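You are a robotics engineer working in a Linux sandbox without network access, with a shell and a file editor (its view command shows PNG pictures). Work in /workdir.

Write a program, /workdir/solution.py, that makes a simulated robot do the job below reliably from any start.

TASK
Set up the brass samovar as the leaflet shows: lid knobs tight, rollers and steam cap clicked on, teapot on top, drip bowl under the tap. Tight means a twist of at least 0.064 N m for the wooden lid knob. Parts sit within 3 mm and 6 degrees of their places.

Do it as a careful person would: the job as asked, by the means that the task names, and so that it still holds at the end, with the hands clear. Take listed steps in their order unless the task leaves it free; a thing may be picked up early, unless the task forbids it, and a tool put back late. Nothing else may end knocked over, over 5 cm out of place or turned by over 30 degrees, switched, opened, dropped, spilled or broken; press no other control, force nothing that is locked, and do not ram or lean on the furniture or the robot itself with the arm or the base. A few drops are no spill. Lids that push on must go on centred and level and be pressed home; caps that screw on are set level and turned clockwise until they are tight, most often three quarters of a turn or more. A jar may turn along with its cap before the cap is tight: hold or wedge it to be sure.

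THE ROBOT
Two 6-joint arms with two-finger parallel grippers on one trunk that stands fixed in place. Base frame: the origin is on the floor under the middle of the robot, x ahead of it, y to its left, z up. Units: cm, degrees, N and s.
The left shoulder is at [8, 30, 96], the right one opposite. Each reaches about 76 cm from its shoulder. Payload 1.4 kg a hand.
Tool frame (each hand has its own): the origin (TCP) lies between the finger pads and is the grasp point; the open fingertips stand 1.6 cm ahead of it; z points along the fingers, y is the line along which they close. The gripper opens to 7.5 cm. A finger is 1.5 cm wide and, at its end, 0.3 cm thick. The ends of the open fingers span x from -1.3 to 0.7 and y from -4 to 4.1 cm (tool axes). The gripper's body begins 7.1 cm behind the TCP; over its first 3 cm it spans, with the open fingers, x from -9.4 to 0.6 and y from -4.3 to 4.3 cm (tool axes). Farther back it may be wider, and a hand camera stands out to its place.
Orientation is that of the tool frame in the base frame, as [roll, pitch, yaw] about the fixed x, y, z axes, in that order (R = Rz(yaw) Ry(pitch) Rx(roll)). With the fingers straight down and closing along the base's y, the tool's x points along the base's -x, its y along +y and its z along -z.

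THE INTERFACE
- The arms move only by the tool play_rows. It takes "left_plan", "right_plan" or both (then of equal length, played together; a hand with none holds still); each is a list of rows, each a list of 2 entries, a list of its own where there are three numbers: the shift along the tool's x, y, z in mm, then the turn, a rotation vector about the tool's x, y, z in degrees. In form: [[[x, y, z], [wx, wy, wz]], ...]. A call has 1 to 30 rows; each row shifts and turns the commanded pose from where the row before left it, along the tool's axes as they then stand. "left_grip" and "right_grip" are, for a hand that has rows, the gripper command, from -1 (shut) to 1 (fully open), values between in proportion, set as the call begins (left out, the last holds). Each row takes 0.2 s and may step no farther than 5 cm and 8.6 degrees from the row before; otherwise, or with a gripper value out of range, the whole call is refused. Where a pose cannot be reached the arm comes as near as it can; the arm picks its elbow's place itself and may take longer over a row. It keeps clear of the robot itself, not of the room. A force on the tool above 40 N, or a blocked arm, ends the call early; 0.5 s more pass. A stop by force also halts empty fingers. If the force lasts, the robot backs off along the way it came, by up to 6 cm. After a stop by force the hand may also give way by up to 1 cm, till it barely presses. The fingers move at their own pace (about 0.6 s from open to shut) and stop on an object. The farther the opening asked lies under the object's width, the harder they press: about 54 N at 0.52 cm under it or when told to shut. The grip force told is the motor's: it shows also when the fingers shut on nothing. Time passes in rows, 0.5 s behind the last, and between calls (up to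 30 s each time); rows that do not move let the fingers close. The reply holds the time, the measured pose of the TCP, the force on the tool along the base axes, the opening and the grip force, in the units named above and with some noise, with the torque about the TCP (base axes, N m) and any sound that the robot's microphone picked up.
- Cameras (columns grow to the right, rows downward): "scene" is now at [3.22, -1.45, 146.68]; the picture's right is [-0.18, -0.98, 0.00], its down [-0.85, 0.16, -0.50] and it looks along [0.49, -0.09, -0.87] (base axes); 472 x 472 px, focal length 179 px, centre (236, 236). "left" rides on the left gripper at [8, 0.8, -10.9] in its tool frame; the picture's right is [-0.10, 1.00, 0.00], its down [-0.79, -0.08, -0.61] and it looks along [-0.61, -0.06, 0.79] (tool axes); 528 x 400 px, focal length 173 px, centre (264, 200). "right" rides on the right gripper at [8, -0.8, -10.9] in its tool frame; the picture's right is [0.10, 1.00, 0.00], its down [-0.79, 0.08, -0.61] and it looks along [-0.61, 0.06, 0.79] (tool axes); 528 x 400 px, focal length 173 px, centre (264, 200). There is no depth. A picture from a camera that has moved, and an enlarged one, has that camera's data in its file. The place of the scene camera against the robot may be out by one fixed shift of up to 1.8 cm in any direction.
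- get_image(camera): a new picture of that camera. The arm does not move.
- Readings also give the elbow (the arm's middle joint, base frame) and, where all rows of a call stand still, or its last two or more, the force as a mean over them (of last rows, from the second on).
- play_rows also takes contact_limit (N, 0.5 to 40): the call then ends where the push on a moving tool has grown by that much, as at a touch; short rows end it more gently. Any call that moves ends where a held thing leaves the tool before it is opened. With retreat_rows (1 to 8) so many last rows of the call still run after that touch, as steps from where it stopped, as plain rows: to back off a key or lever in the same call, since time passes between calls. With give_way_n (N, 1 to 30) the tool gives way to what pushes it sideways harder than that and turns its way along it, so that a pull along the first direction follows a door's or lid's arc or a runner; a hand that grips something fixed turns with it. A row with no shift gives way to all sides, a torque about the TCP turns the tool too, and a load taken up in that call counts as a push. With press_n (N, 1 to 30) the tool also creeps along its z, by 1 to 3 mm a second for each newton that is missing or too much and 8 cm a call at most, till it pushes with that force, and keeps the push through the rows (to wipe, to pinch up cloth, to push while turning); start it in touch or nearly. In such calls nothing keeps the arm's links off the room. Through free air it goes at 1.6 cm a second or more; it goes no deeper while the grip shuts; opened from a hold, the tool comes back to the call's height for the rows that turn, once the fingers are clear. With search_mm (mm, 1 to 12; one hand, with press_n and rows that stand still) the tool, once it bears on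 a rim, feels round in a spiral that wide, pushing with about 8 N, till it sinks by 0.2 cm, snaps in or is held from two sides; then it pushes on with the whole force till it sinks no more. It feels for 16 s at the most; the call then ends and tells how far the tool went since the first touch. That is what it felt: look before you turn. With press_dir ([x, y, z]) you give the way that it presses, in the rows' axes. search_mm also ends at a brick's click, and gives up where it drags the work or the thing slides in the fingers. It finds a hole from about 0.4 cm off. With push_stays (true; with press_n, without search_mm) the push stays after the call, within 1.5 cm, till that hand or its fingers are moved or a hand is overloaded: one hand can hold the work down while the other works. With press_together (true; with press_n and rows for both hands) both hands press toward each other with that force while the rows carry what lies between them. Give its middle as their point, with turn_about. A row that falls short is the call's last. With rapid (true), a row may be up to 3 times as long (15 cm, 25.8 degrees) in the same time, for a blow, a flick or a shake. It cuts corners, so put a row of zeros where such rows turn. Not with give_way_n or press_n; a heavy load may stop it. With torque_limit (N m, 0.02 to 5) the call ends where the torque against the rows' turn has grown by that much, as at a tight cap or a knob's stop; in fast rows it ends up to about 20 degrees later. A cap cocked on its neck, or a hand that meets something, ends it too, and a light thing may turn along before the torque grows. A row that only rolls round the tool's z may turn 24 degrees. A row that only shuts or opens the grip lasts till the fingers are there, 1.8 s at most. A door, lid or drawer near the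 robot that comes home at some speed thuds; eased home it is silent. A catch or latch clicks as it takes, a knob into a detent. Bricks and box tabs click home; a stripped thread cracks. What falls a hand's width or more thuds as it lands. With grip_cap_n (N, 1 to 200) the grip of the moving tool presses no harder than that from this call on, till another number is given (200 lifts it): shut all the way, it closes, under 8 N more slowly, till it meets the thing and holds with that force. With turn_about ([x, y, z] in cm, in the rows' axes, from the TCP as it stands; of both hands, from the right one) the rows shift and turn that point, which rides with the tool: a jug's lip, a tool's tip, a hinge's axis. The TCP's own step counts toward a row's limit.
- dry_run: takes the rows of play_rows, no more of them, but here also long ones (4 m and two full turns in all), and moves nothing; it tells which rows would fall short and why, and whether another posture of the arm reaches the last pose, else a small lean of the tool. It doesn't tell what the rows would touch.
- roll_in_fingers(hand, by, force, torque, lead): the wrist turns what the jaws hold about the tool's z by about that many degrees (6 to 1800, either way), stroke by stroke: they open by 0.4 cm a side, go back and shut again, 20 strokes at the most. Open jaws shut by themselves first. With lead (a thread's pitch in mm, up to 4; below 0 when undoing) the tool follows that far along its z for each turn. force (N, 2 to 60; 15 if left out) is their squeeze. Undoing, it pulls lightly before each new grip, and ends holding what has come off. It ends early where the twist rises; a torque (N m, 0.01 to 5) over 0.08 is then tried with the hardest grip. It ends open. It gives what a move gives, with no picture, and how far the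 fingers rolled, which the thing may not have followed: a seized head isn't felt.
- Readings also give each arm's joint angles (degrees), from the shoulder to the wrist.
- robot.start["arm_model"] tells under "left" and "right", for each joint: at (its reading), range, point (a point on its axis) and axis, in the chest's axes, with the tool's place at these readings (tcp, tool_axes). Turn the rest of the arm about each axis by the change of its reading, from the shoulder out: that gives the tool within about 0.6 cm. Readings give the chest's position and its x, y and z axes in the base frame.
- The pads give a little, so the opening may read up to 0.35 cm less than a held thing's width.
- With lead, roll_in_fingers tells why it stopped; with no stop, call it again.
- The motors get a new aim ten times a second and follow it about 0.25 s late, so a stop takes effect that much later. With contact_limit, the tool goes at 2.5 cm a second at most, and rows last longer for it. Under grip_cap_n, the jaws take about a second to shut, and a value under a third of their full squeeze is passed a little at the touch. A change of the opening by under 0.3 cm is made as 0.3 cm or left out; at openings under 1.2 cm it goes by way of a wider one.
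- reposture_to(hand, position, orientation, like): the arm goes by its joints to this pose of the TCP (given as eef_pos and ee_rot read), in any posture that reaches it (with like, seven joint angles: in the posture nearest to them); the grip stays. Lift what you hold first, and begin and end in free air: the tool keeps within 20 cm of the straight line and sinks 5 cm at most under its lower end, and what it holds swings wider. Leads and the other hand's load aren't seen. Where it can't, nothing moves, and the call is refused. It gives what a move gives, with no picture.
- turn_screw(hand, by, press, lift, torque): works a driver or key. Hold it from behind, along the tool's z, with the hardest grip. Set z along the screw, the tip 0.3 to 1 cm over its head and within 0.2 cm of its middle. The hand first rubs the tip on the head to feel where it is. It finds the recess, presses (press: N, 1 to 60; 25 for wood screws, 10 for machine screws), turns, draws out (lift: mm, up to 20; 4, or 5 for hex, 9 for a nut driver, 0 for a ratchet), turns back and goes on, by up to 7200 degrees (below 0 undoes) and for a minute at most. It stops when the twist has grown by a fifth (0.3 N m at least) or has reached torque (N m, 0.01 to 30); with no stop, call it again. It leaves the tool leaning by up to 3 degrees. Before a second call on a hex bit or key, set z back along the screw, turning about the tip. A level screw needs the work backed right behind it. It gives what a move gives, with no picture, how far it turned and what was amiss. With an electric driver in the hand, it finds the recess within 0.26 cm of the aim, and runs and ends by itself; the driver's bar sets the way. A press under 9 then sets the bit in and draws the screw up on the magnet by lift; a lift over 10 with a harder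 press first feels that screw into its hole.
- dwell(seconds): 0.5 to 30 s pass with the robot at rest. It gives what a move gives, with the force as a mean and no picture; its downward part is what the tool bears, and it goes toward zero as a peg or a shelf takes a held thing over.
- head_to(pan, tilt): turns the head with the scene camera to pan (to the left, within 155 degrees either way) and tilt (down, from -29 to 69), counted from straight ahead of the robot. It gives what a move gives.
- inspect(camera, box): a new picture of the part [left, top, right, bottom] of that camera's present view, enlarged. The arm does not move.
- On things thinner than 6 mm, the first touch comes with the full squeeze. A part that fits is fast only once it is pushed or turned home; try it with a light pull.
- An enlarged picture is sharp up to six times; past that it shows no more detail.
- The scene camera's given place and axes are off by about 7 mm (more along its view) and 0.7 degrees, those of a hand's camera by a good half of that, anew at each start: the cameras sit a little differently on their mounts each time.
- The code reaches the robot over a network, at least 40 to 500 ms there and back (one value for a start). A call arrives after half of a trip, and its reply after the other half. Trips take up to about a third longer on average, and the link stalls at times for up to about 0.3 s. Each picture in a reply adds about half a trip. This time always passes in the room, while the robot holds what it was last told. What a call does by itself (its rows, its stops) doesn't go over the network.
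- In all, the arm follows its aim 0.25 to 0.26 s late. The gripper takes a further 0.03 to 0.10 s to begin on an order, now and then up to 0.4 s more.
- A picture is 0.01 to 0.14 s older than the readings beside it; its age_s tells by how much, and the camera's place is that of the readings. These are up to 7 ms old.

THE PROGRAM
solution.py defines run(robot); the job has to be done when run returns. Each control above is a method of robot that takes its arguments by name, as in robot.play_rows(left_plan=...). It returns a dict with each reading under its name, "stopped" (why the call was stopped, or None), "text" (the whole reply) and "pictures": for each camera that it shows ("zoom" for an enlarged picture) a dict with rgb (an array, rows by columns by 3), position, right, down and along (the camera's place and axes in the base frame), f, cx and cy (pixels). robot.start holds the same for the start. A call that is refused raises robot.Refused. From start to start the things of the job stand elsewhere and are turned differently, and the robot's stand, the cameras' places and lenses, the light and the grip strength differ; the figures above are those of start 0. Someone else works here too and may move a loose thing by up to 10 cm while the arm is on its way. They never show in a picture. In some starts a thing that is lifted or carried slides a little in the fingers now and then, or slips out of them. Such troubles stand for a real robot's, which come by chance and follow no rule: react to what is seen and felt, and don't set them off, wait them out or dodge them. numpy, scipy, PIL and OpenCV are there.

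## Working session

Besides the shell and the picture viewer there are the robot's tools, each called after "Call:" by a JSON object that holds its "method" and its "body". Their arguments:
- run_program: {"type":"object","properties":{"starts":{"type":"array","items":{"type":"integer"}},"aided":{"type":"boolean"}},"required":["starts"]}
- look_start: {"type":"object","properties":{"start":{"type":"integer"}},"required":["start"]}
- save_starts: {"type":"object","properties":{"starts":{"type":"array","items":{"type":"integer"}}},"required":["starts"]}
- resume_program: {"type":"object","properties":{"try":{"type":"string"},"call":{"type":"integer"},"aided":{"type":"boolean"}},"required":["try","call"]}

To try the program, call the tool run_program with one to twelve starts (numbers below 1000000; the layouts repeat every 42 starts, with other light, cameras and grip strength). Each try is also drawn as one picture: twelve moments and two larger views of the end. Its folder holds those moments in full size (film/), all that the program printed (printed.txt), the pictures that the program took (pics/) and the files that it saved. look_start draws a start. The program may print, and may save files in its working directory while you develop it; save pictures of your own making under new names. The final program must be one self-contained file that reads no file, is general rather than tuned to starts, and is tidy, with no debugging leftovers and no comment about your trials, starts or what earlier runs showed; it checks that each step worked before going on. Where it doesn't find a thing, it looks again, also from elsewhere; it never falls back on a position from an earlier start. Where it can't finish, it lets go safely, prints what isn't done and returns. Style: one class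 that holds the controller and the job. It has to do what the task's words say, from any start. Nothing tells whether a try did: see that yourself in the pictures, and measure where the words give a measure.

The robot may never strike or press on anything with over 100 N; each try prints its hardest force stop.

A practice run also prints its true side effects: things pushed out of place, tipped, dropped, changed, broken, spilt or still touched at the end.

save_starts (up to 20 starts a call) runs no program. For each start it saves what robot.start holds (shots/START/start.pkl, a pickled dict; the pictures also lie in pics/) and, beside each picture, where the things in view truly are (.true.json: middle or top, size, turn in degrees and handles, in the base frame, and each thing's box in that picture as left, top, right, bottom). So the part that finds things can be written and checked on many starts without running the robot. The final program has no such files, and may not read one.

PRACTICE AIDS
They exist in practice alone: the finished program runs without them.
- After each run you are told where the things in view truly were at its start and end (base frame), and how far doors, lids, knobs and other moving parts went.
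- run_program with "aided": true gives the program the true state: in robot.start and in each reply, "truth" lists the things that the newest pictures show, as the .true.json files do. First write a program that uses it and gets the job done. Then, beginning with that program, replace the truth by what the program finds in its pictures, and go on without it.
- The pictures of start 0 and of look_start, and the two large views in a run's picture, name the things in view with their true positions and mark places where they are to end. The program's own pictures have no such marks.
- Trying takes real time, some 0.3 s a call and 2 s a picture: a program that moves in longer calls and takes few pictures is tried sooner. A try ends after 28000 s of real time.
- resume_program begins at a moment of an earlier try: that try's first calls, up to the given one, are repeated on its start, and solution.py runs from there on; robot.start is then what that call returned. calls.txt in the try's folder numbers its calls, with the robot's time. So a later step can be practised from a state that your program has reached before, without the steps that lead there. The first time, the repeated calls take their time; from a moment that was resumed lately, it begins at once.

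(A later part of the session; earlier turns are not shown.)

```bash
cd /workdir && cat src/g_see.py; sed -n 1,306p src/d_fit.py
```

```text
    # ------------------------------------------------------------ seeing the table

    def floor(self, points, reach=0.0):
        """The height of the table or board under the points, or within reach of them."""
        height = np.full(np.shape(points)[:-1], TABLE_HEIGHT)
        for board in self.boards:
            height += (np.abs(apply(inv(board.T), points)[..., :2]) - BOARD_HALF).max(-1) < reach
        return height

    def mosaic(self, arm=None):
        """The table as a hand sees it, or else the head, put together from enlarged pictures."""
        name, camera = (arm.name, arm.camera) if arm else ('scene', self.head)
        lens = Picture(self.robot.start['pictures'][name], camera)
        side, low, high = lens.size // (3 if arm else 6), np.zeros(2, int), lens.size
        if not arm:
            corners = lens.project(np.array(list(itertools.product((18, 78), (-72, 58), (74, 82)))))[0].astype(int)
            low, high = corners.min(0), corners.max(0)
        span = np.minimum(-((low - high) // side), lens.size // side) * side
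        low = np.clip(low, 0, lens.size - span)
        us, vs = map(range, low, low + span, side)
        tiles = [[self.enlarged(name, np.r_[u, v, side + [u, v]]) for u in us] for v in vs]
        rgb = np.vstack([np.hstack([tile['rgb'] for tile in row]) for row in tiles])
        return Picture(dict(tiles[0][0], rgb=rgb), camera)

    def enlarged(self, name, box):
        return self.robot.inspect(camera=name, box=[int(edge) for edge in box])['pictures']['zoom']

    def locate_fixture(self, picture, shape, xs, ys, yaws, step):
        """The best place for an upright thing within the ranges, block by block."""
        best = -1, None
        for x, y in itertools.product(np.arange(xs[0] + 7, xs[1] + 7, 14), np.arange(ys[0] + 7, ys[1] + 7, 14)):
            for yaw in yaws:
                thing = Frame(upright((x, y, TABLE_HEIGHT), yaw), shape)
                picture.things = [thing]
                score = snap([picture], thing, grid_moves(thing.T, (7, 7, 0, 0, 0, 4), (step, step, 1, 1, 1, 2)), step)
                best = max(best, (score, thing), key=first)
        return best[1]

    def find_fixtures(self, picture):
        """Finds the samovar, the boards, the table and the leaflet, and by them the head camera's true pose."""
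        coarse = picture.cut(np.array([50, 0, TABLE_HEIGHT]), 200, [], 3)
        self.samovar = self.locate_fixture(coarse, SAMOVAR, (32, 74), (-28, 14), (-9, 0, 9), 0.5)
        x, y = self.samovar.T[:2, 3]
        self.boards = [self.locate_fixture(coarse, shape, (x - 22, x + 6), (y + side - 14, y + side + 14), (-9, 0, 9), 0.6)
                       for shape, side in ((CUTTING_BOARD, 29), (GREEN_BOARD, -29))]
        self.table = self.locate_fixture(coarse, TABLE, (x - 38, x - 10), (y - 14, y + 14), (0,), 0.7)
        coarse.things = picture.things = [self.samovar, *self.boards, self.table]
        free = {thing: [1, 1, 0, 0, 0, 2] for thing in picture.things}
        fit([coarse], {self.head: [1.3, 1.3, 1.5, 0.7, 0.7, 0.7], **free}, (1, 0.7, 0.5, 0.3))
        for thing in picture.things:
            search([coarse], thing, [0.4, 0.4, 0, 0, 0, 1.5], (0.4, 0.2), 500)
        fit([picture], {self.head: [1.3, 1.3, 1.5, 0.7, 0.7, 0.7], **free}, (0.4, 0.25, 0.15, 0.1, 0.06),
            {self.head: np.eye(4)})
        if min(picture.support(thing)[0] for thing in picture.things[:3]) < 0.45:
            raise Failed('the samovar and its boards were not found')
        x, y = self.boards[0].T[:2, 3]
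        self.leaflet = self.locate_fixture(coarse, LEAFLET, (x + 8, x + 36), (y - 12, y + 16), (-18, -9, 0, 9, 18), 0.7)
        self.fixtures = picture.things + [self.leaflet]

    def aloft(self, part):
        return part.middle[2] > TABLE_HEIGHT + 7

    def resting_doubt(self, part, shift, yaw):
        """How far a part's pose may be off, given that it rests on the table or leans on a board's edge."""
        if self.aloft(part):
            return doubt_about(part, (shift, shift, shift), (4, 4, yaw))
        spread = self.floor(apply(part.world, part.shape.surface[::20]))
        if spread.min() < spread.max():
            return doubt_about(part, (shift, shift, 1.5 * shift), (35 * shift, 35 * shift, yaw))
        lean = 0.5 if abs(part.world[2, 2]) > 0.7 else 4
        return doubt_about(part, (shift, shift, 0.06), (lean, lean, yaw))

    def ground(self, part, picture):
        """Moves a part that seems to float over the table, or to be sunk in it, along the line of sight."""
        points, ray = apply(part.world, part.shape.surface), part.middle - picture.camera.world[:3, 3]
        rise = np.clip(0, (self.floor(points, -0.4) - points[:, 2]).max(), (self.floor(points, 0.3) - points[:, 2]).max())
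        if not self.aloft(part):
            part.move(pose(rise * ray / min(ray[2], -0.4 * norm(ray))))

    def rests(self, kind):
        return kind.rests + kind.falls * (kind in self.fallen)

    def guesses(self, picture, kind, spots):
        """The likeliest poses of a kind of part at the spots, by its colour and its edges."""
        size = int(kind.shape.reach * picture.f / norm(spots.mean(0) - picture.camera.world[:3, 3])) + 1
        share = cv2.blur(picture.coloured(kind.colour).astype(np.float32), (size, size))
        spots = spots[picture.sample(share, spots + Z * min(kind.shape.middle[2], 0.6 * kind.shape.reach)) > 0.1]
        blocks, found = np.floor(spots[:, :2] / 9) @ [1, 1000], []
        for block in np.unique(blocks):
            here = spots[blocks == block]
            for tilt in self.rests(kind):
                for yaw in kind.yaws(tilt, 360 if kind is LID else 20):
                    part = Part(kind, shifted(kind.resting(tilt, yaw), here.mean(0)))
                    picture.things, picture.screens = [part], []
                    found.append((snap([picture], part, untwist(np.c_[here - here.mean(0), 0 * here]), 0.2), part))
        chosen = []
        for _, part in sorted(found, key=first, reverse=True):
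            near = [other for other in chosen if norm(other.middle - part.middle) < 0.7 * kind.shape.reach]
            if len(near) < 3 and all(angle_between(other.T[:3, 2], part.T[:3, 2]) > 50 for other in near):
                chosen.append(part)
        return chosen[:8]

    def refine(self, pictures, part):
        """Fits a guess closely and returns how sure it is."""
        views = [picture.cut(part.middle, part.shape.reach + 1.5, [part]) for picture in pictures]
        search(views, part, self.resting_doubt(part, 0.25, 8), (0.2, 0.12, 0.07), 600)
        for shift in (0.25, 0.1):
            self.ground(part, pictures[0])
            fit(views, {part: self.resting_doubt(part, shift, 8)}, (0.6 * shift, 0.08))
        if part.kind.period and part.T[2, 2] > 0.7:
            tries, start = [], part.T
            for yaw in np.arange(0, part.kind.period, 4):
                part.T = start @ upright((0, 0, 0), yaw)
                tries.append((sum(view.support(part)[0] for view in views), part.T))
            part.T = max(tries, key=first)[1]
            fit(views, {part: self.resting_doubt(part, 0.15, 4)}, (0.15, 0.08))
        return np.average([view.score(part) for view in views], weights=[view.support(part)[1] + 1e-3 for view in views])

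    def spots(self, picture, step):
        """A grid of the places on the table where a part would show in the picture."""
        xs, ys = np.arange(0.3, 50, step), np.arange(0.3 - TABLE_SIZE[1] / 2, TABLE_SIZE[1] / 2, step)
        spots = apply(self.table.T, np.stack(np.meshgrid(xs, ys, 0), -1).reshape(-1, 3))
        spots[:, 2] = self.floor(spots)
        return spots[picture.holds(picture.project(spots + Z)[0], 12) & ~picture.hidden(spots + 1.2 * Z) & (spots[:, 0] < 78)]

    def colour_cast(self, picture):
        """How far the light and the camera shift the table's colour."""
        return np.median(picture.sample(picture.chroma, self.spots(picture, 2)), 0) - [-0.13, -0.02]

    def forget(self, part):
        self.parts = [other for other in self.parts if not other.carried_by(part)]

    def missing(self, kind):
        return KINDS.count(kind) - sum(part.kind is kind for part in self.parts)

    def refutations(self, part):
        """How often a closer look has shown no such part at its place."""
        return sum(other.kind is part.kind and norm(other.middle - part.middle) < 1.5 for other in self.refuted)

    def find_parts(self, picture):
        """Forgets the loose parts that the picture belies, and looks for those that are missing, the larger ones first."""
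        picture.things, picture.screens = [], self.fixtures + self.parts
        picture.cast = self.casts[picture.camera] = self.colour_cast(picture)
        near = 200 if picture.camera is self.head else 40
        for part in [part for part in self.parts if not part.parent and not self.aloft(part)]:
            in_view = picture.support(part)[1] > 30 and norm(part.middle - picture.camera.world[:3, 3]) < near
            if in_view and picture.score(part) < 0.4 and self.refine([picture], part) < 0.33:
                self.forget(part)
        picture.screens = self.fixtures + self.parts
        spots = self.spots(picture, 0.3)
        spots = spots[norm(spots - picture.camera.world[:3, 3], axis=1) < near]
        coarse = picture.cut(spots.mean(0), 200, [], 2)
        for kind in dict.fromkeys(KINDS):
            wanted = self.missing(kind)
            picture.screens = self.fixtures + self.parts
            scored = [(self.refine([picture], part) - 0.1 * self.refutations(part), part)
                      for part in (self.guesses(coarse, kind, spots) if wanted else [])]
            for score, part in sorted(scored, key=first, reverse=True):
                taken = cKDTree(np.vstack([apply(t.world, t.shape.surface) for t in self.parts + [self.samovar]]))
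                clash = (taken.query(apply(part.T, part.shape.surface[::5]), distance_upper_bound=0.3)[0] < 0.3).mean()
                if wanted and score > 0.36 and clash < 0.1:
                    self.parts.append(part)
                    picture.screens, wanted = [part], wanted - 1
                    spots = spots[~picture.hidden(spots + 0.7 * Z)]

# ---------------------------------------------------------------- fitting shapes to pictures

class Frame:
    """A pose that a fit may adjust: of a thing, a hand or a camera, carried by its parent."""

    def __init__(self, T, shape=None, parent=None):
        self.T, self.shape, self.parent = T.copy(), shape, parent

    @property
    def world(self):
        return self.T if self.parent is None else self.parent.world @ self.T

    @property
    def middle(self):
        return apply(self.world, self.shape.middle)

    def move(self, M):
        """Makes a move that is given in the base frame."""
        self.T = self.T @ inv(self.world) @ M @ self.world

    def carried_by(self, frame):
        return frame is self or (self.parent is not None and self.parent.carried_by(frame))


class Part(Frame):
    """A part of the job: loose, held (a hand is its parent) or set on a seat (its carrier is).

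    setbacks are, for each arm and hold, a cost that grows with each try, so that others get their turn.
    """

    def __init__(self, kind, T):
        super().__init__(T, kind.shape)
        self.kind, self.seat, self.turned, self.setbacks = kind, None, 0, np.zeros((2, len(kind.tools)))
        self.examined = self.checked = self.stalled = self.fast = False

    def attach(self, parent):
        self.T, self.parent = self.world if parent is None else inv(parent.world) @ self.world, parent

    def set(self, seat, carrier):
        self.attach(carrier)
        self.seat, self.turned, self.checked, self.fast = seat, 0, False, seat.fixing != 'screw'

    def unset(self):
        self.attach(None)
        self.seat, self.examined = None, False


def hidden_by(things, eye, points):
    hidden = np.zeros(len(points), bool)
    for thing in things if len(points) else []:
        local = inv(thing.world)
        hidden |= thing.shape.hides(apply(local, eye), apply(local, points))
    return hidden


class Picture:
    """One picture, the frame of its camera, and the things whose edges or bulk show in it."""

    def __init__(self, data, camera, things=(), screens=()):
        self.rgb, self.f = data['rgb'], data['f']
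        self.centre = np.array([data['cx'], data['cy']]) - 0.5
        self.size = np.array(self.rgb.shape[1::-1])
        self.camera, self.things, self.screens = camera, list(things), list(screens)
        self.cast = data.get('cast', np.zeros(2))
        self.smooth, self.maps = cv2.GaussianBlur(self.rgb.astype(np.float32), (0, 0), 0.9), {}
        # Edges are taken from the root of the brightness, so that those of dark things count too.
        lifted = cv2.GaussianBlur(24 * np.sqrt(self.rgb + np.float32(10)), (0, 0), 1.1)
        gx, gy = (cv2.Sobel(lifted, cv2.CV_32F, *d, scale=1 / 8) for d in ((1, 0), (0, 1)))
        self.tensor = np.dstack([(gx * gx).sum(2), (gx * gy).sum(2), (gy * gy).sum(2)])
        self.grain = 2 + 2 * np.sqrt(np.median((self.tensor[..., 0] + self.tensor[..., 2])[::4, ::4]))

    def cut(self, middle, radius, things, scale=1):
        """The part of the picture about a place, with other things in it."""
        pixel, depth = self.project(middle)
        low, high = (np.clip(pixel + k * radius * self.f / depth, [0, 0] + 8 * (k > 0) * np.ones(2), self.size - 8 * (k < 0))
                     .astype(int) for k in (-1, 1))
        high -= (high - low) % scale
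        rgb = cv2.resize(self.rgb[low[1]:high[1], low[0]:high[0]], tuple((high - low) // scale), interpolation=cv2.INTER_AREA)
        cx, cy = (self.centre + 0.5 - low) / scale
        return Picture(dict(rgb=rgb, f=self.f / scale, cx=cx, cy=cy, cast=self.cast), self.camera, things,
                       self.things + self.screens)

    def project(self, points):
        local = apply(inv(self.camera.world), points)
        return local[..., :2] / np.maximum(local[..., 2:], 1e-3) * self.f + self.centre, local[..., 2]

    def ray(self, pixel):
        return self.camera.world[:3, :3] @ unit(np.r_[(np.asarray(pixel) - self.centre) / self.f, 1])

    def holds(self, pixels, border=2):
        return ((pixels > border) & (pixels < self.size - 1 - border)).all(-1)

    def sample(self, image, points):
        """The image's values where the points show, for those in the picture."""
        pixels = self.project(points)[0]
        u, v = np.round(np.clip(pixels, 0, self.size - 1)).astype(int).T
        return (image[v, u].T * self.holds(pixels)).T

    @cached_property
    def chroma(self):
        return -np.diff(np.log(self.smooth + 8)).astype(np.float32)

    def coloured(self, colour):
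        red, yellow = np.moveaxis(self.chroma - self.cast, -1, 0)
        if colour == 'brass':
            return (yellow > 0.3 + 1.1 * np.maximum(red, 0)) & (red > -0.15)
        if colour == 'wood':
            return (red > 0.2) & (yellow < 0.95 * red)
        return (red > -0.07) & (red < 0.2) & (yellow < 0.3)

    def hidden(self, points, but=None):
        things = [thing for thing in dict.fromkeys(self.things + self.screens) if thing is not but]
        return hidden_by(things, self.camera.world[:3, 3], points)

    def edges(self, thing):
        """The thing's visible edge points: place, pixel, outward pixel normal, depth, outline or not."""
        T, eye = thing.world, self.camera.world[:3, 3]
        points, tangents, normals, outline = thing.shape.edges(apply(inv(T), eye))
        points, tangents, normals = apply(T, points), tangents @ T[:3, :3].T, normals @ T[:3, :3].T
        pixels, depth = self.project(points)
        along = self.project(points + 0.01 * tangents)[0] - pixels
        keep = self.holds(pixels) & (depth > 2) & (norm(along, axis=1) * depth > 0.002 * self.f)
        index = np.flatnonzero(keep)
        index = index[~self.hidden(points[index] + 0.03 * normals[index])]
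        # One point for every few pixels is enough.
        index = index[np.unique((pixels[index] // 3) @ [1, 1000], return_index=True)[1]]
        side = unit(along[index, ::-1] * [1, -1])
        outward = self.project(points[index] + 0.01 * normals[index])[0] - pixels[index]
        side *= np.where((side * outward).sum(1) < 0, -1, 1)[:, None]
        return points[index], pixels[index], side, depth[index], outline[index]

    def _strength(self, tensor, normals):
        xx, xy, yy = np.moveaxis(tensor, -1, 0)
        nx, ny = normals[..., 0], normals[..., 1]
        square = np.maximum(xx * nx * nx + 2 * xy * nx * ny + yy * ny * ny, 0)
        return np.maximum(np.sqrt(square) - 1.5 * np.sqrt(np.maximum(xx + yy - square, 0)), 0)

    def peaks(self, pixels, normals, span):
        """Edge peaks along each normal: their offsets in pixels and their weights from 0 to 1."""
        steps = np.arange(-span - 1, span + 2)
        grid = (pixels[:, None] + steps[:, None] * normals[:, None]).astype(np.float32)
        g = self._strength(cv2.remap(self.tensor, grid, None, cv2.INTER_LINEAR), normals[:, None])
        left, mid, right = g[:, :-2], g[:, 1:-1], g[:, 2:]
        offsets = steps[1:-1] + np.clip(0.5 * (right - left) / (2 * mid - left - right + 1e-6), -0.5, 0.5)
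        return offsets, np.where((mid >= left) & (mid > right), mid ** 2 / (mid ** 2 + self.grain ** 2), 0)

    def edge_maps(self, slack):
        """Edge weight in each of 12 directions, spread by the slack in pixels."""
        slack = int(round(slack))
        if slack not in self.maps:
            maps = []
            for angle in np.arange(12) * np.pi / 12:
                g = self._strength(self.tensor, np.array([np.cos(angle), np.sin(angle)], np.float32))
                g = g * g / (g * g + (1.5 * self.grain) ** 2)
                if slack:
                    g = cv2.dilate(g, cv2.getStructuringElement(cv2.MORPH_ELLIPSE, (2 * slack + 1,) * 2))
                    g = cv2.GaussianBlur(g, (0, 0), 0.6 * slack)
                maps.append(g - 0.6 * cv2.blur(g, (8 * slack + 15,) * 2))
            self.maps[slack] = np.array(maps, np.float32)
        return self.maps[slack]

    def support(self, thing, within=1.5):
        """How well the picture bears out the thing's edges, from 0 to 1, and how many were tried."""
        _, pixels, normals, depth, outline = self.edges(thing)
        if not len(pixels):
            return 0.0, 0
        within = np.maximum(within, 0.03 * self.f / depth)[:, None]
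        offsets, weights = self.peaks(pixels, normals, int(within.max()) + 2)
        best = (weights * np.exp(-0.5 * (offsets / within) ** 2)).max(1)
        return float(np.average(best, weights=np.where(outline, 1, 0.4))), len(pixels)

    def tint(self, part):
        """The share of the part's visible surface that has its colour."""
        points = apply(part.world, part.shape.surface[::len(part.shape.surface) // 200 + 1])
        points = points[self.holds(self.project(points)[0]) & ~self.hidden(points, but=part)]
        return float(self.sample(self.coloured(part.kind.colour), points).mean()) if len(points) else 0.0

    def score(self, part):
        """How sure it is, by edges and colour, that the part is there."""
        support, count = self.support(part)
        return support * min(1.0, 0.3 + self.tint(part)) * (count > 15)


def doubt_about(frame, shifts, turns):
    """A covariance in a thing's own axes, from deviations along and about the base's axes at its middle."""
    A = inv(adjoint(frame.world)) @ adjoint(pose(frame.middle))
    return A @ np.diag(np.maximum(np.r_[shifts, turns], 0.01) ** 2) @ A.T


def information(sigmas):
    sigmas = np.asarray(sigmas, float)
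    return inv(sigmas) if sigmas.ndim == 2 else np.diag(1 / np.maximum(sigmas, 1e-3) ** 2)


def fit(pictures, free, slacks=(0.3, 0.12, 0.05), priors=None):
    """Adjusts the free frames till the things' edges lie on those in the pictures.

    free maps each frame to its doubt: six standard deviations along and about its own axes, or a
    covariance. Each slack, in cm, is how far from the model a round looks for edges.
    Returns the covariance of each free frame.
    """
    frames = list(free)
    priors = {f: (priors or {}).get(f, f.T).copy() for f in frames}
    prior = np.zeros((6 * len(frames),) * 2)
    for i, frame in enumerate(frames):
        prior[6 * i:6 * i + 6, 6 * i:6 * i + 6] = information(free[frame])
    normal = prior
    for slack in slacks:
        terms, adjoints = [], [adjoint(f.world) for f in frames]
        for picture in pictures:
            for thing in picture.things:
                signs = [thing.carried_by(f) - picture.camera.carried_by(f) for f in frames]
                points, pixels, normals, depth, outline = picture.edges(thing) if any(signs) else [[]] * 5
                if len(points) < 4:
                    continue
                slope = np.c_[normals, -(normals * (pixels - picture.centre)).sum(1) / picture.f]
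                slope = (slope * (picture.f / depth)[:, None]) @ picture.camera.world[:3, :3].T
                rows = np.c_[slope, np.radians(np.cross(points, slope))]
                width = np.clip(slack * picture.f / depth, 0.9, 20)
                noise = np.hypot(0.5, 0.02 * picture.f / depth) * np.sqrt(np.maximum(len(points) / 40, 1))
                terms.append((np.hstack([s * rows @ A for s, A in zip(signs, adjoints)]), width,
                              np.where(outline, 1, 0.5) / noise ** 2,
                              *picture.peaks(pixels, normals, int(2.5 * width.max()) + 1)))
        drift = np.concatenate([twist(inv(priors[f]) @ f.T) for f in frames])
        step = np.zeros(len(prior))
        for narrowing in (1, 1, 1, 0.8, 0.65, 0.5, 0.5):
            normal, pull = prior.copy(), -prior @ drift
            for J, width, trust, offsets, weights in terms:
                width = np.maximum(width * narrowing, 0.8)
                likely = weights * np.exp(-0.5 * ((offsets - (J @ step)[:, None]) / width[:, None]) ** 2)
                total = likely.sum(1)
                target = (likely ** 2 * offsets).sum(1) / ((likely ** 2).sum(1) + 1e-30)
                w = trust * total / (total + 0.25)
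                normal += J.T @ (J * w[:, None])
                pull += J.T @ (w * target)
            step = np.linalg.solve(normal, pull)
        for i, frame in enumerate(frames):
            frame.T = frame.T @ untwist(step[6 * i:6 * i + 6])
    covariance = inv(normal)
    return {f: covariance[6 * i:6 * i + 6, 6 * i:6 * i + 6] for i, f in enumerate(frames)}


def sweep(pictures, frame, moves, slack):
    """Scores each of many small moves (4x4, base frame) of a frame by the edges in the pictures."""
    scores, total = np.zeros(len(moves)), 1e-9
    for picture in pictures:
        for thing in picture.things:
            sign = thing.carried_by(frame) - picture.camera.carried_by(frame)
            points, _, normals, depth, outline = picture.edges(thing) if sign else [[]] * 5
            if len(points) < 4:
                continue
            pick = np.unique(np.linspace(0, len(points) - 1, 150).astype(int))
            weights = np.where(outline[pick], 1, 0.5) * (len(points) / len(pick)) ** 0.5
            maps = picture.edge_maps(np.clip(slack * picture.f / np.median(depth), 0, 10))
            bins = np.round(np.arctan2(normals[pick, 1], normals[pick, 0]) * 12 / np.pi).astype(int) % 12
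            M = (inv(picture.camera.world) @ (moves if sign > 0 else inv(moves))).astype(np.float32)
            local = M[:, :3, :3] @ points[pick].T.astype(np.float32) + M[:, :3, 3:]
            scale = picture.f / np.maximum(local[:, 2], 0.5)
            u, v = ((local[:, k] * scale + picture.centre[k] + 0.5).astype(int) for k in (0, 1))
            inside = (u >= 0) & (v >= 0) & (u < picture.size[0]) & (v < picture.size[1])
            scores += (maps[bins, v * inside, u * inside] * inside) @ weights
            total += weights.sum()
    return scores / total


def grid_moves(T, extents, steps):
    """Moves (base frame) that shift and turn a pose through a grid in its own axes."""
    axes = [np.arange(-int(e / s + 1e-6), int(e / s + 1e-6) + 1) * s for e, s in zip(extents, steps)]
    return T @ untwist(np.stack(np.meshgrid(*axes, indexing='ij'), -1).reshape(-1, 6)) @ inv(T)


def snap(pictures, frame, moves, slack):
    """Makes the best of the moves."""
    scores = sweep(pictures, frame, moves, slack)
    frame.move(moves[scores.argmax()])
    return scores.max()


def search(pictures, frame, doubt, slacks, count=3000):
    """Finds where a frame's edges fit best within its doubt, by ever finer random tries."""
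    root, start = np.linalg.cholesky(inv(information(doubt))), frame.world
    best = np.zeros((1, 6))
    for k, slack in enumerate(slacks):
        tries = best[RANDOM.integers(len(best), size=count)] + RANDOM.normal(size=(count, 6)) * 1.2 * 0.4 ** k
        tries[:len(best)] = best
        scores = sweep(pictures, frame, start @ untwist(tries @ root.T) @ inv(frame.world), slack)
        best = tries[np.argsort(0.002 * (tries ** 2).sum(1) - scores)[:count // 100]]
        frame.move(start @ untwist(root @ best[0]) @ inv(frame.world))


def seek(pictures, part, doubt, margin=0.06):
    """Searches for a part within the doubt, and moves it if it fits better there by the margin; tells if it did."""
    views = [picture.cut(part.middle, 2 * part.shape.reach + 3, [part]) for picture in pictures]

    def support():
        values, counts = np.array([view.support(part) for view in views]).T
        return np.average(values, weights=counts + 1e-3)

    start, before = part.T, support()
    search(views, part, doubt, (0.25, 0.12, 0.06), 2500)
    fit(views, {part: doubt}, (0.1, 0.05), {part: start})
    better = support() > max(before + margin, 0.2)
    part.T = part.T if better else start
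    return better
```

```bash
cd /workdir && ls runs/041_start1 | grep -E "v17(0|1)" ; cat vw.py; python3 vw.py 041_start1 v1711 v1719 v1820
```

```text
v1700_watch.jpg
v1707_sits.jpg
v1711_sits.jpg
v1719_sits.jpg
"""vw.py RUN patterns... : stack saved views into tmp/a.png"""
import sys,glob,os,numpy as np
from PIL import Image
fs=[f for p in sys.argv[2:] for f in sorted(glob.glob(f'/workdir/runs/{sys.argv[1]}/*{p}*.jpg'))]
ims=[Image.open(f) for f in fs];W=1900;x=y=h=0;pos=[]
for i in ims:
    if x+i.width>W:x=0;y+=h;h=0
    pos.append((x,y));x+=i.width;h=max(h,i.height)
M=Image.new('RGB',(max(p[0]+i.width for p,i in zip(pos,ims)),y+h))
for p,i in zip(pos,ims):M.paste(i,p)
if os.path.exists('/workdir/tmp/a.png'):os.remove('/workdir/tmp/a.png')
M.save('/workdir/tmp/a.png');print([os.path.basename(f) for f in fs])
['v1711_sits.jpg', 'v1719_sits.jpg', 'v1820_sits.jpg']
```

View /workdir/tmp/a.png

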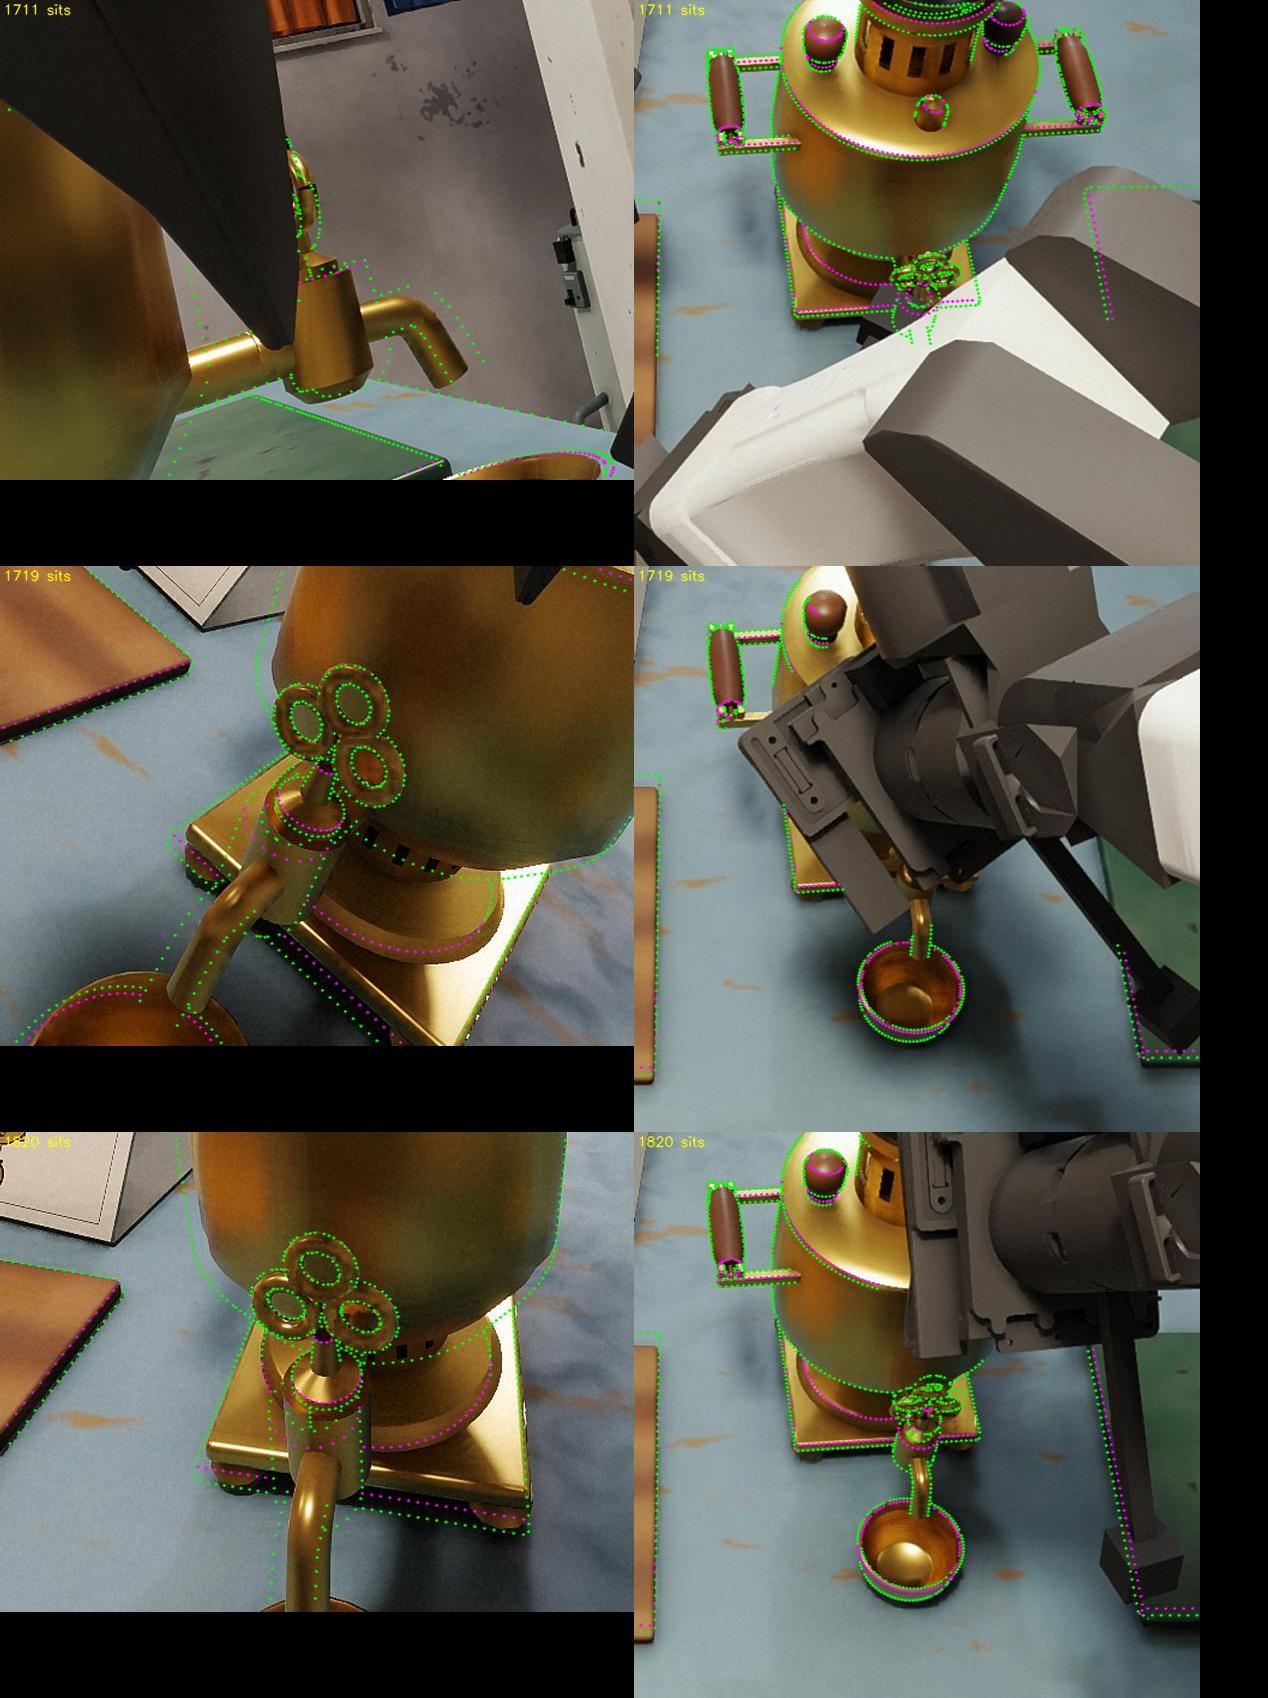

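```bash
cd /workdir && for s in 0 2 3 4 5 11 18; do echo "== $s"; grep -h "samovar moved" runs/041_start$s/log.txt | cut -c1-90 | tail -4; awk '/pick teapot (right|left)/{f=1} f' runs/041_start$s/log.txt | grep -v "^CK" | grep -E "teapot (right|left|True|False)|bed|enter|Trouble|watch" | head -14 | cut -c1-150; done
```

```text
== 0
  617 samovar moved [ 0.08 -0.03  1.45] err [ 0.34 -2.44 -0.27]
  765 samovar moved [-0.24  0.23  1.02] err [ 0.37 -2.4  -0.73]
  1016 pick teapot right tilt 55 grip 5.1 1.1 at [ 46. -54.  77.] t 0
  1035 present teapot right tilt 53 in hand [ 0.12 -0.04  0.09]
  1057 bed True [0.02 0.14 0.08] tilt 1.6
  1064 sits teapot True [0.54, 0.56, 0.62] [ 0.04  0.14 -0.09] tilt 0.4 turn 0.2 true [ 0.1   0.08 26.5 ] y-87 t0 err [-0.   0.2  0. ]
  1094 watch [0.53, 0.43] [0.32 0.12 1.54] d 0.38 tilt 0.4 0 err [-0.1 -0.   0.1]
  1110 bed True [0.01 0.09 0.06] tilt 1.9
  1122 sits teapot True [0.47, 0.39, 0.57] [-0.12  0.16 -0.03] tilt 1.6 turn 0.7 true [ 0.1   0.08 26.5 ] y-87 t0 err [-0.1  0.2  0.1]
  1161 watch [0.64, 0.0] [0.01 0.27 0.23] d 0.2 tilt 2.4 1 err [-0.2  0.1 -0.1]
  1174 bed True [0.12 0.09 0.04] tilt 0.6
  1195 sits teapot True [0.4, 0.57] [-0.2   0.09  0.03] tilt 1.6 turn 0.1 true [ 0.1   0.08 26.5 ] y-87 t0 err [-0.2  0.2  0.1]
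== 2
  508 samovar moved [-0.15  0.01  1.58] err [-0.68 -0.37  0.33]
  544 samovar moved [-0.06  0.16  0.7 ] err [-0.65 -0.35  0.1 ]
  850 samovar moved [-0.15  0.01 -0.2 ] err [-0.65 -0.44 -0.15]
  1213 pick teapot right tilt 35 grip 5.1 1.1 at [ 48. -52.  78.] t 16
  1233 present teapot right tilt 48 in hand [0.03 0.02 0.25]
  1250 bed True [ 0.03 -0.02  0.01] tilt 2.9
  1257 sits teapot True [0.45, 0.49, 0.69] [ 0.09  0.04 -0.08] tilt 0.6 turn -0.6 true [ 0.2  -0.16 26.5 ] y-90 t0 err [-0.1  0.3 -0. ]
  1290 bed True [ 0.07  0.12 -0.05] tilt 1.2
  1302 sits teapot True [0.5, 0.43, 0.52] [0.11 0.1  0.04] tilt 0.4 turn -1.6 true [ 0.2  -0.16 26.5 ] y-90 t0 err [-0.1  0.4  0.1]
  1329 watch [0.73, 0.0] [-5.07  0.13  1.58] d 0.19 tilt 3.9 4 err [ 0.   0.1 -0.2]
  1333 watch [0.68, 0.0] [ 0.04 -0.15  0.41] d 0.27 tilt 4.2 4 err [-0.  -0.  -0.3]
  1340 watch [0.65, 0.0] [0.1  0.34 0.47] d 0.18 tilt 1.9 5 err [ 0.   0.  -0.2]
  1347 watch [0.69, 0.0] [0.28 0.26 0.66] d 0.03 tilt 2.5 4 err [-0.   0.  -0.2]
  1351 watch [0.66, 0.0] [-0.08 -0.1  -0.14] d 0.1 tilt 2.6 5 err [ 0.  -0.  -0.3]
  1351 bed True [-0.08 -0.1  -0.14] tilt 2.6
Trouble 1362: the drip bowl does not sit right.
  1380 sits teapot True [0.0, 0.54] [-0.06  0.08  0.12] tilt 1.1 turn -1.4 true [ 0.2  -0.16 26.5 ] y-90 t0 err [-0.2  0.3  0.2]
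== 3
  1129 samovar moved [-0.11 -0.02 -0.9 ] err [-1.36  0.26 -0.14]
  1028 pick teapot right tilt 21 grip 5.1 1.1 at [ 28. -41.  78.] t 14
  1046 watch [0.42, 0.54] [-0.5  -0.51  1.43] d 0.33 tilt 2.0 2 err [-0.1  0.3 -0.2]
  1046 present teapot right tilt 31 in hand [ 0.03 -0.01  0.18]
  1064 bed True [ 0.08 -0.05  0.02] tilt 1.7
  1071 sits teapot True [0.49, 0.62, 0.61] [ 0.11  0.02 -0.08] tilt 0.4 turn 0.6 true [ 0.2  -0.14 26.5 ] y-91 t0 err [-0.1  0.3 -0.1]
Trouble 1094: no clear way for the left arm.
  1125 bed True [-0.02 -0.01 -0.03] tilt 1.3
  1137 sits teapot True [0.53, 0.47, 0.61] [ 0.14 -0.06  0.05] tilt 0.9 turn -0.2 true [ 0.2  -0.07 26.5 ] y-92 t0 err [-0.1  0.1  0.1]
Trouble 1160: the left arm did not get there.
  1177 watch [0.08, 0.65] [-0.05  4.74  1.61] d 0.06 tilt 1.2 0 err [-0.1 -0.1  0. ]
  1181 watch [0.01, 0.69] [-0.22 -0.28  0.53] d 0.27 tilt 4.6 3 err [-0.1 -0.1  0. ]
  1188 watch [0.01, 0.67] [0.11 0.31 0.43] d 0.07 tilt 0.3 2 err [-0.2 -0.2  0. ]
  1191 watch [0.01, 0.69] [0.15 0.28 0.42] d 0.04 tilt 1.3 2 err [-0.2 -0.1  0. ]
  1196 watch [0.01, 0.68] [-0.    0.04  0.12] d 0.1 tilt 0.1 1 err [-0.2 -0.1  0. ]
== 4
  379 samovar moved [ 0.18 -0.13 -1.02] err [ 2.32 -0.08  0.09]
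  946 pick teapot right tilt 24 grip 5.1 1.1 at [ 41. -58.  78.] t 1
  968 watch [0.5, 0.7] [-0.74  0.33  1.04] d 0.26 tilt 2.7 2 err [ 0.1  0.3 -0.1]
  968 present teapot right tilt 24 in hand [0.03 0.01 0.17]
  973 watch [0.51, 0.69] [-0.23  0.23  1.06] d 0.27 tilt 2.3 1 err [ 0.1  0.2 -0.2]
  980 watch [0.48, 0.7] [ 0.2  -0.06  1.24] d 0.28 tilt 0.7 2 err [ 0.2  0.3 -0.2]
  990 watch [0.57, 0.73] [ 0.03 -0.04  0.18] d 0.33 tilt 2.0 4 t3 err [0.2 0.3 0. ]
  990 bed True [ 0.03 -0.04  0.18] tilt 2.0
  997 sits teapot True [0.57, 0.7, 0.8] [ 0.06 -0.11 -0.01] tilt 0.9 turn -0.0 true [-0.09 -0.13 26.5 ] y-94 t0 err [0.3 0.2 0. ]
  1039 bed True [0.11 0.05 0.09] tilt 1.7
  1051 sits teapot True [0.52, 0.55, 0.54] [-0.08 -0.03  0.04] tilt 1.0 turn -0.7 true [ 0.01 -0.02 26.5 ] y-94 t0 err [0.  0.2 0.1]
  1080 watch [0.71, 0.6] [0.26 5.44 1.56] d 0.36 tilt 10.7  t10 err [ 0. -0.  0.]
  1093 bed False [0.12 0.12 0.01] tilt 1.2
  1110 bed True [ 0.    0.08 -0.01] tilt 0.2
Trouble 1114: the right arm did not get there.
== 5
  623 samovar moved [-0.2   0.04  0.78] err [ 2.31 -0.14 -0.1 ]
  1023 pick teapot right tilt 55 grip 5.1 1.1 at [ 50. -54.  77.] t 0
  1042 present teapot right tilt 54 in hand [ 0.12 -0.02 -0.02]
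  1061 bed False [ 0.15  0.12 -0.  ] tilt 0.9
  1076 enter 0.7 False [0.49 0.37 0.42] tilt 0.3
  1099 bed True [-0.08 -0.05  0.22] tilt 1.4
  1106 sits teapot True [0.65, 0.55, 0.56] [ 0.09 -0.01 -0.05] tilt 1.0 turn 0.8 true [ 0.11 -0.04 26.5 ] y-85 t0 err [ 0.   0.1 -0. ]
  1143 bed True [ 0.19  0.08 -0.02] tilt 1.7
  1155 sits teapot True [0.48, 0.48, 0.51] [0.07 0.02 0.03] tilt 0.5 turn -0.2 true [ 0.11  0.06 26.5 ] y-85 t0 err [-0.   0.1  0.1]
  1185 watch [0.74, 0.52] [-5.64 -0.48  1.51] d 0.29 tilt 4.5  y48 t3 err [0. 0. 0.]
  1208 bed False [0.14 0.27 0.09] tilt 2.2
  1225 bed False [0.07 0.21 0.03] tilt 2.4
  1246 bed True [-0.03  0.03  0.08] tilt 1.7
  1262 sits teapot True [0.0, 0.57] [ 0.14  0.07 -0.  ] tilt 1.1 turn 1.0 true [ 0.11  0.06 26.5 ] y-85 t0 err [0.1 0.1 0. ]
== 11
  919 samovar moved [ 0.29 -0.07 -0.13] err [-0.66  1.86  1.37]
  937 samovar moved [-0.14  0.09  0.58] err [-0.54  1.87  0.94]
  1053 samovar moved [-0.09  0.07 -1.08] err [-0.56  1.75  0.5 ]
  1209 samovar moved [ 0.1   0.02 -1.5 ] err [-0.6   1.79  0.9 ]
  1572 pick teapot right tilt 57 grip 5.1 1.1 at [ 54. -47.  78.] t 9
  1603 pick teapot right tilt 64 grip 5.1 1.1 at [50. 20. 79.] t 1
  1625 watch [0.53, 0.43] [-0.92 -0.24  0.68] d 0.5 tilt 4.5 3 err [-0.1  0.1 -0.1]
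  1625 present teapot right tilt 65 in hand [ 0.13  0.03 -0.05]
  1639 bed True [-0.03 -0.06 -0.03] tilt 0.1
  1646 sits teapot True [0.51, 0.46, 0.58] [-0.07 -0.05 -0.11] tilt 1.0 turn 0.5 true [ 0.  -0.1 26.5] y-84 t0 err [-0.1  0.1 -0.1]
  1674 watch [0.62, 0.56] [ 0.61 -0.19  0.67] d 0.37 tilt 0.3 1 err [-0.1  0.1  0. ]
  1690 bed True [0.15 0.08 0.02] tilt 1.0
  1702 sits teapot True [0.53, 0.4, 0.54] [-0.02  0.03 -0.01] tilt 1.5 turn 0.1 true [ 0.11 -0.01 26.5 ] y-85 t0 err [-0.1  0.1  0. ]
  1734 watch [0.77, 0.51] [-5.47 -1.1   1.52] d 0.3 tilt 0.6 1 err [-0.1 -0.2  0. ]
  1752 bed True [0.01 0.02 0.14] tilt 0.9
  1773 sits teapot True [0.43, 0.55] [-0.05  0.04  0.08] tilt 0.9 turn 0.7 true [ 0.11 -0.01 26.5 ] y-85 t0 err [-0.1  0.2  0.1]
== 18
  824 samovar moved [ 0.15 -0.02 -0.83] err [0.63 0.56 0.16]
  911 samovar moved [-0.13  0.07 -0.25] err [ 0.6   0.55 -0.04]
  1354 samovar moved [-0.2  -0.02 -0.14] err [ 0.4   0.53 -0.18]
  1372 samovar moved [0.17 0.03 0.04] err [ 0.58  0.56 -0.14]
  1155 pick teapot right tilt 49 grip 5.1 1.1 at [ 44. -47.  78.] t 1
Trouble 1168: stopped in row 8 (right hand): the held thing left the tool; the commanded pose is now the measured one.
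  1193 pick teapot right tilt 50 grip 5.1 1.1 at [ 45. -48.  77.] t 1
  1211 present teapot right tilt 48 in hand [0.43 0.   0.07]
  1233 bed True [ 0.01 -0.12 -0.01] tilt 1.4
  1240 sits teapot True [0.46, 0.54, 0.68] [-0.06 -0.18 -0.04] tilt 0.3 turn -0.6 true [ 0.16 -0.27 26.5 ] y-97 t0 err [-0.2  0.2  0. ]
  1265 watch [0.57, 0.48] [0.03 0.38 1.5 ] d 0.32 tilt 0.1 0 err [-0.   0.   0.1]
  1286 bed True [ 0.19  0.05 -0.01] tilt 1.7
  1298 sits teapot True [0.49, 0.35, 0.52] [ 0.12 -0.01  0.02] tilt 0.9 turn -1.6 true [ 0.25 -0.16 26.5 ] y-97 t0 err [-0.1  0.2  0.1]
  1332 watch [0.66, 0.0] [-0.1   0.11  0.52] d 0.14 tilt 1.3 2 err [ 0.   0.1 -0.1]
  1339 watch [0.65, 0.0] [0.27 0.21 0.71] d 0.16 tilt 2.4 2 err [-0.   0.1 -0.1]
  1342 watch [0.62, 0.0] [0.19 0.23 0.55] d 0.11 tilt 4.9 2 err [-0.1  0.  -0.3]
  1350 watch [0.65, 0.0] [-0.04  0.12 -0.09] d 0.13 tilt 2.1 4 err [-0.   0.2 -0.2]
  1350 bed True [-0.04  0.12 -0.09] tilt 2.1
```

```bash
cd /workdir && cat > fin.py <<'E'
import sys,re,glob,numpy as np
np.set_printoptions(precision=2,suppress=True,linewidth=200)
rows={}
for d in sorted(x for p in sys.argv[1:] for x in glob.glob(f'runs/{p}*/log.txt')):
    last={}
    for l in open(d):
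        m=re.match(r'\s+\d+ sits (.+?) (True|False) \[.*?\] \[(.*?)\] tilt (\S+) turn (\S+) true \[(.*?)\] y(\S+) t(\d+) err \[(.*?)\]',l)
        if m and m[2]=='True': last[m[1]]=(np.array(m[3].split(),float),np.array(m[6].split(),float),np.array(m[9].split(),float))
    print(d[5:-8].ljust(12),*[f'{k.split()[-1][:4]}({v[1][0]-(-12.9 if "bowl" in k else 0):+.2f},{v[1][1]:+.2f})' for k,v in last.items() if k in('ring lid','flue cap','crown','teapot','teapot lid','drip bowl')])
    for k,v in last.items(): rows.setdefault(k,[]).append(np.r_[v[1],v[2]])
for k,v in rows.items():
    if k not in('roller','lid knob'): print(k.ljust(11),len(v),'true mean',np.mean(v,0)[:3],'sd',np.std(v,0)[:2],'err mean',np.mean(v,0)[3:],'sd',np.std(v,0)[3:])
E
python3 fin.py 040 041; grep -n "TEAPOT" src/c_parts.py
```

```text
040_start1   lid(-0.10,+0.14)
040_start11  lid(+0.02,+0.16)
040_start15  lid(-0.09,-0.03) cap(+0.00,+0.08) crow(-0.09,-0.03) teap(-0.10,+0.07) lid(-0.10,+0.17) bowl(-0.01,+0.00)
040_start16  lid(-0.00,+0.06) cap(-0.10,-0.04) crow(-0.10,+0.16) teap(-0.10,+0.26) lid(-0.11,+0.36) bowl(+0.00,+0.13)
040_start19  lid(-0.10,-0.02) cap(-0.10,-0.02) crow(-0.20,-0.01) teap(+0.00,+0.08) lid(+0.10,+0.08) bowl(+0.10,+0.03)
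040_start3   lid(+0.10,+0.06) cap(+0.00,-0.04)
040_start6   lid(+0.00,+0.02) cap(+0.10,-0.08) crow(+0.00,+0.02) teap(+0.20,+0.03) lid(+0.30,+0.03) bowl(-0.01,+0.17)
040_start7   lid(-0.10,-0.06) cap(-0.00,-0.06) crow(-0.10,-0.06) teap(-0.00,-0.06) lid(-0.00,-0.16) bowl(+0.10,-0.04)
041_start0   lid(+0.00,-0.02) cap(+0.00,+0.08) crow(+0.00,-0.02) teap(+0.10,+0.08) lid(+0.10,+0.08) bowl(+0.20,+0.02)
041_start1   lid(+0.01,-0.04) cap(+0.11,-0.04) crow(+0.01,-0.04) teap(+0.09,-0.24) lid(+0.10,-0.14) bowl(-0.02,+0.06)
041_start11  lid(+0.11,-0.01) cap(-0.09,+0.01) crow(+0.01,+0.00) teap(+0.11,-0.01) lid(+0.22,+0.08) bowl(-0.02,+0.13)
041_start18  lid(+0.13,-0.07) cap(+0.12,+0.03) crow(+0.13,-0.07) teap(+0.25,-0.16) lid(+0.33,-0.05) bowl(-0.06,-0.07)
041_start2   lid(-0.00,-0.16) cap(-0.00,-0.16) crow(-0.10,-0.16) teap(+0.20,-0.16) lid(+0.10,-0.06) bowl(+0.00,-0.03)
041_start3   lid(+0.10,-0.14) cap(+0.10,-0.04) crow(+0.10,-0.04) teap(+0.20,-0.07) lid(+0.20,-0.07) bowl(+0.19,+0.18)
041_start4   lid(+0.01,-0.12) cap(-0.10,+0.07) crow(+0.01,-0.02) teap(+0.01,-0.02) lid(+0.11,-0.02) bowl(-0.02,+0.20)
041_start5   lid(+0.11,+0.06) cap(+0.01,+0.06) crow(+0.11,+0.06) teap(+0.11,+0.06) lid(+0.21,+0.05) bowl(-0.02,+0.06)
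handle roller 16 true mean [-0.02 -9.41 15.  ] sd [0.04 0.04] err mean [0.02 0.03 0.  ] sd [0.05 0.05 0.  ]
tap key     16 true mean [-9.79 -0.01 10.6 ] sd [0.05 0.06] err mean [-0.01  0.    0.1 ] sd [0.07 0.07 0.05]
ring lid    16 true mean [ 0.01 -0.01 17.8 ] sd [0.08 0.09] err mean [-0.01  0.01 -0.01] sd [0.09 0.06 0.03]
steam cap   14 true mean [-4.59 -0.01 18.5 ] sd [0.08 0.13] err mean [ 0.01  0.01 -0.01] sd [0.05 0.06 0.03]
flue cap    14 true mean [ 0.   -0.01 21.2 ] sd [0.08 0.07] err mean [0.01 0.01 0.01] sd [0.07 0.07 0.05]
crown       13 true mean [-0.02 -0.02 20.7 ] sd [0.09 0.07] err mean [ 0.02  0.01 -0.02] sd [0.07 0.06 0.04]
teapot      13 true mean [ 0.08 -0.01 26.5 ] sd [0.11 0.13] err mean [-0.07  0.18  0.07] sd [0.12 0.05 0.07]
teapot lid  13 true mean [ 0.12  0.03 30.5 ] sd [0.13 0.13] err mean [-0.01  0.02  0.12] sd [0.09 0.07 0.09]
drip bowl   13 true mean [-12.87   0.06   1.5 ] sd [0.08 0.09] err mean [-0.03 -0.03  0.03] sd [0.06 0.1  0.06]
166:TEAPOT = Kind('teapot', 'china', teapot_shape(), [Grip((0, 0, 6.7), Y, 5.1)], period=360)
167:TEAPOT_LID = Kind('teapot lid', 'china', lathe(
174:KINDS = (LID, TEAPOT, CROWN, BOWL, TEAPOT_LID, FLUE_CAP, ROLLER, ROLLER, KEY, KNOB, KNOB, STEAM_CAP)
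```

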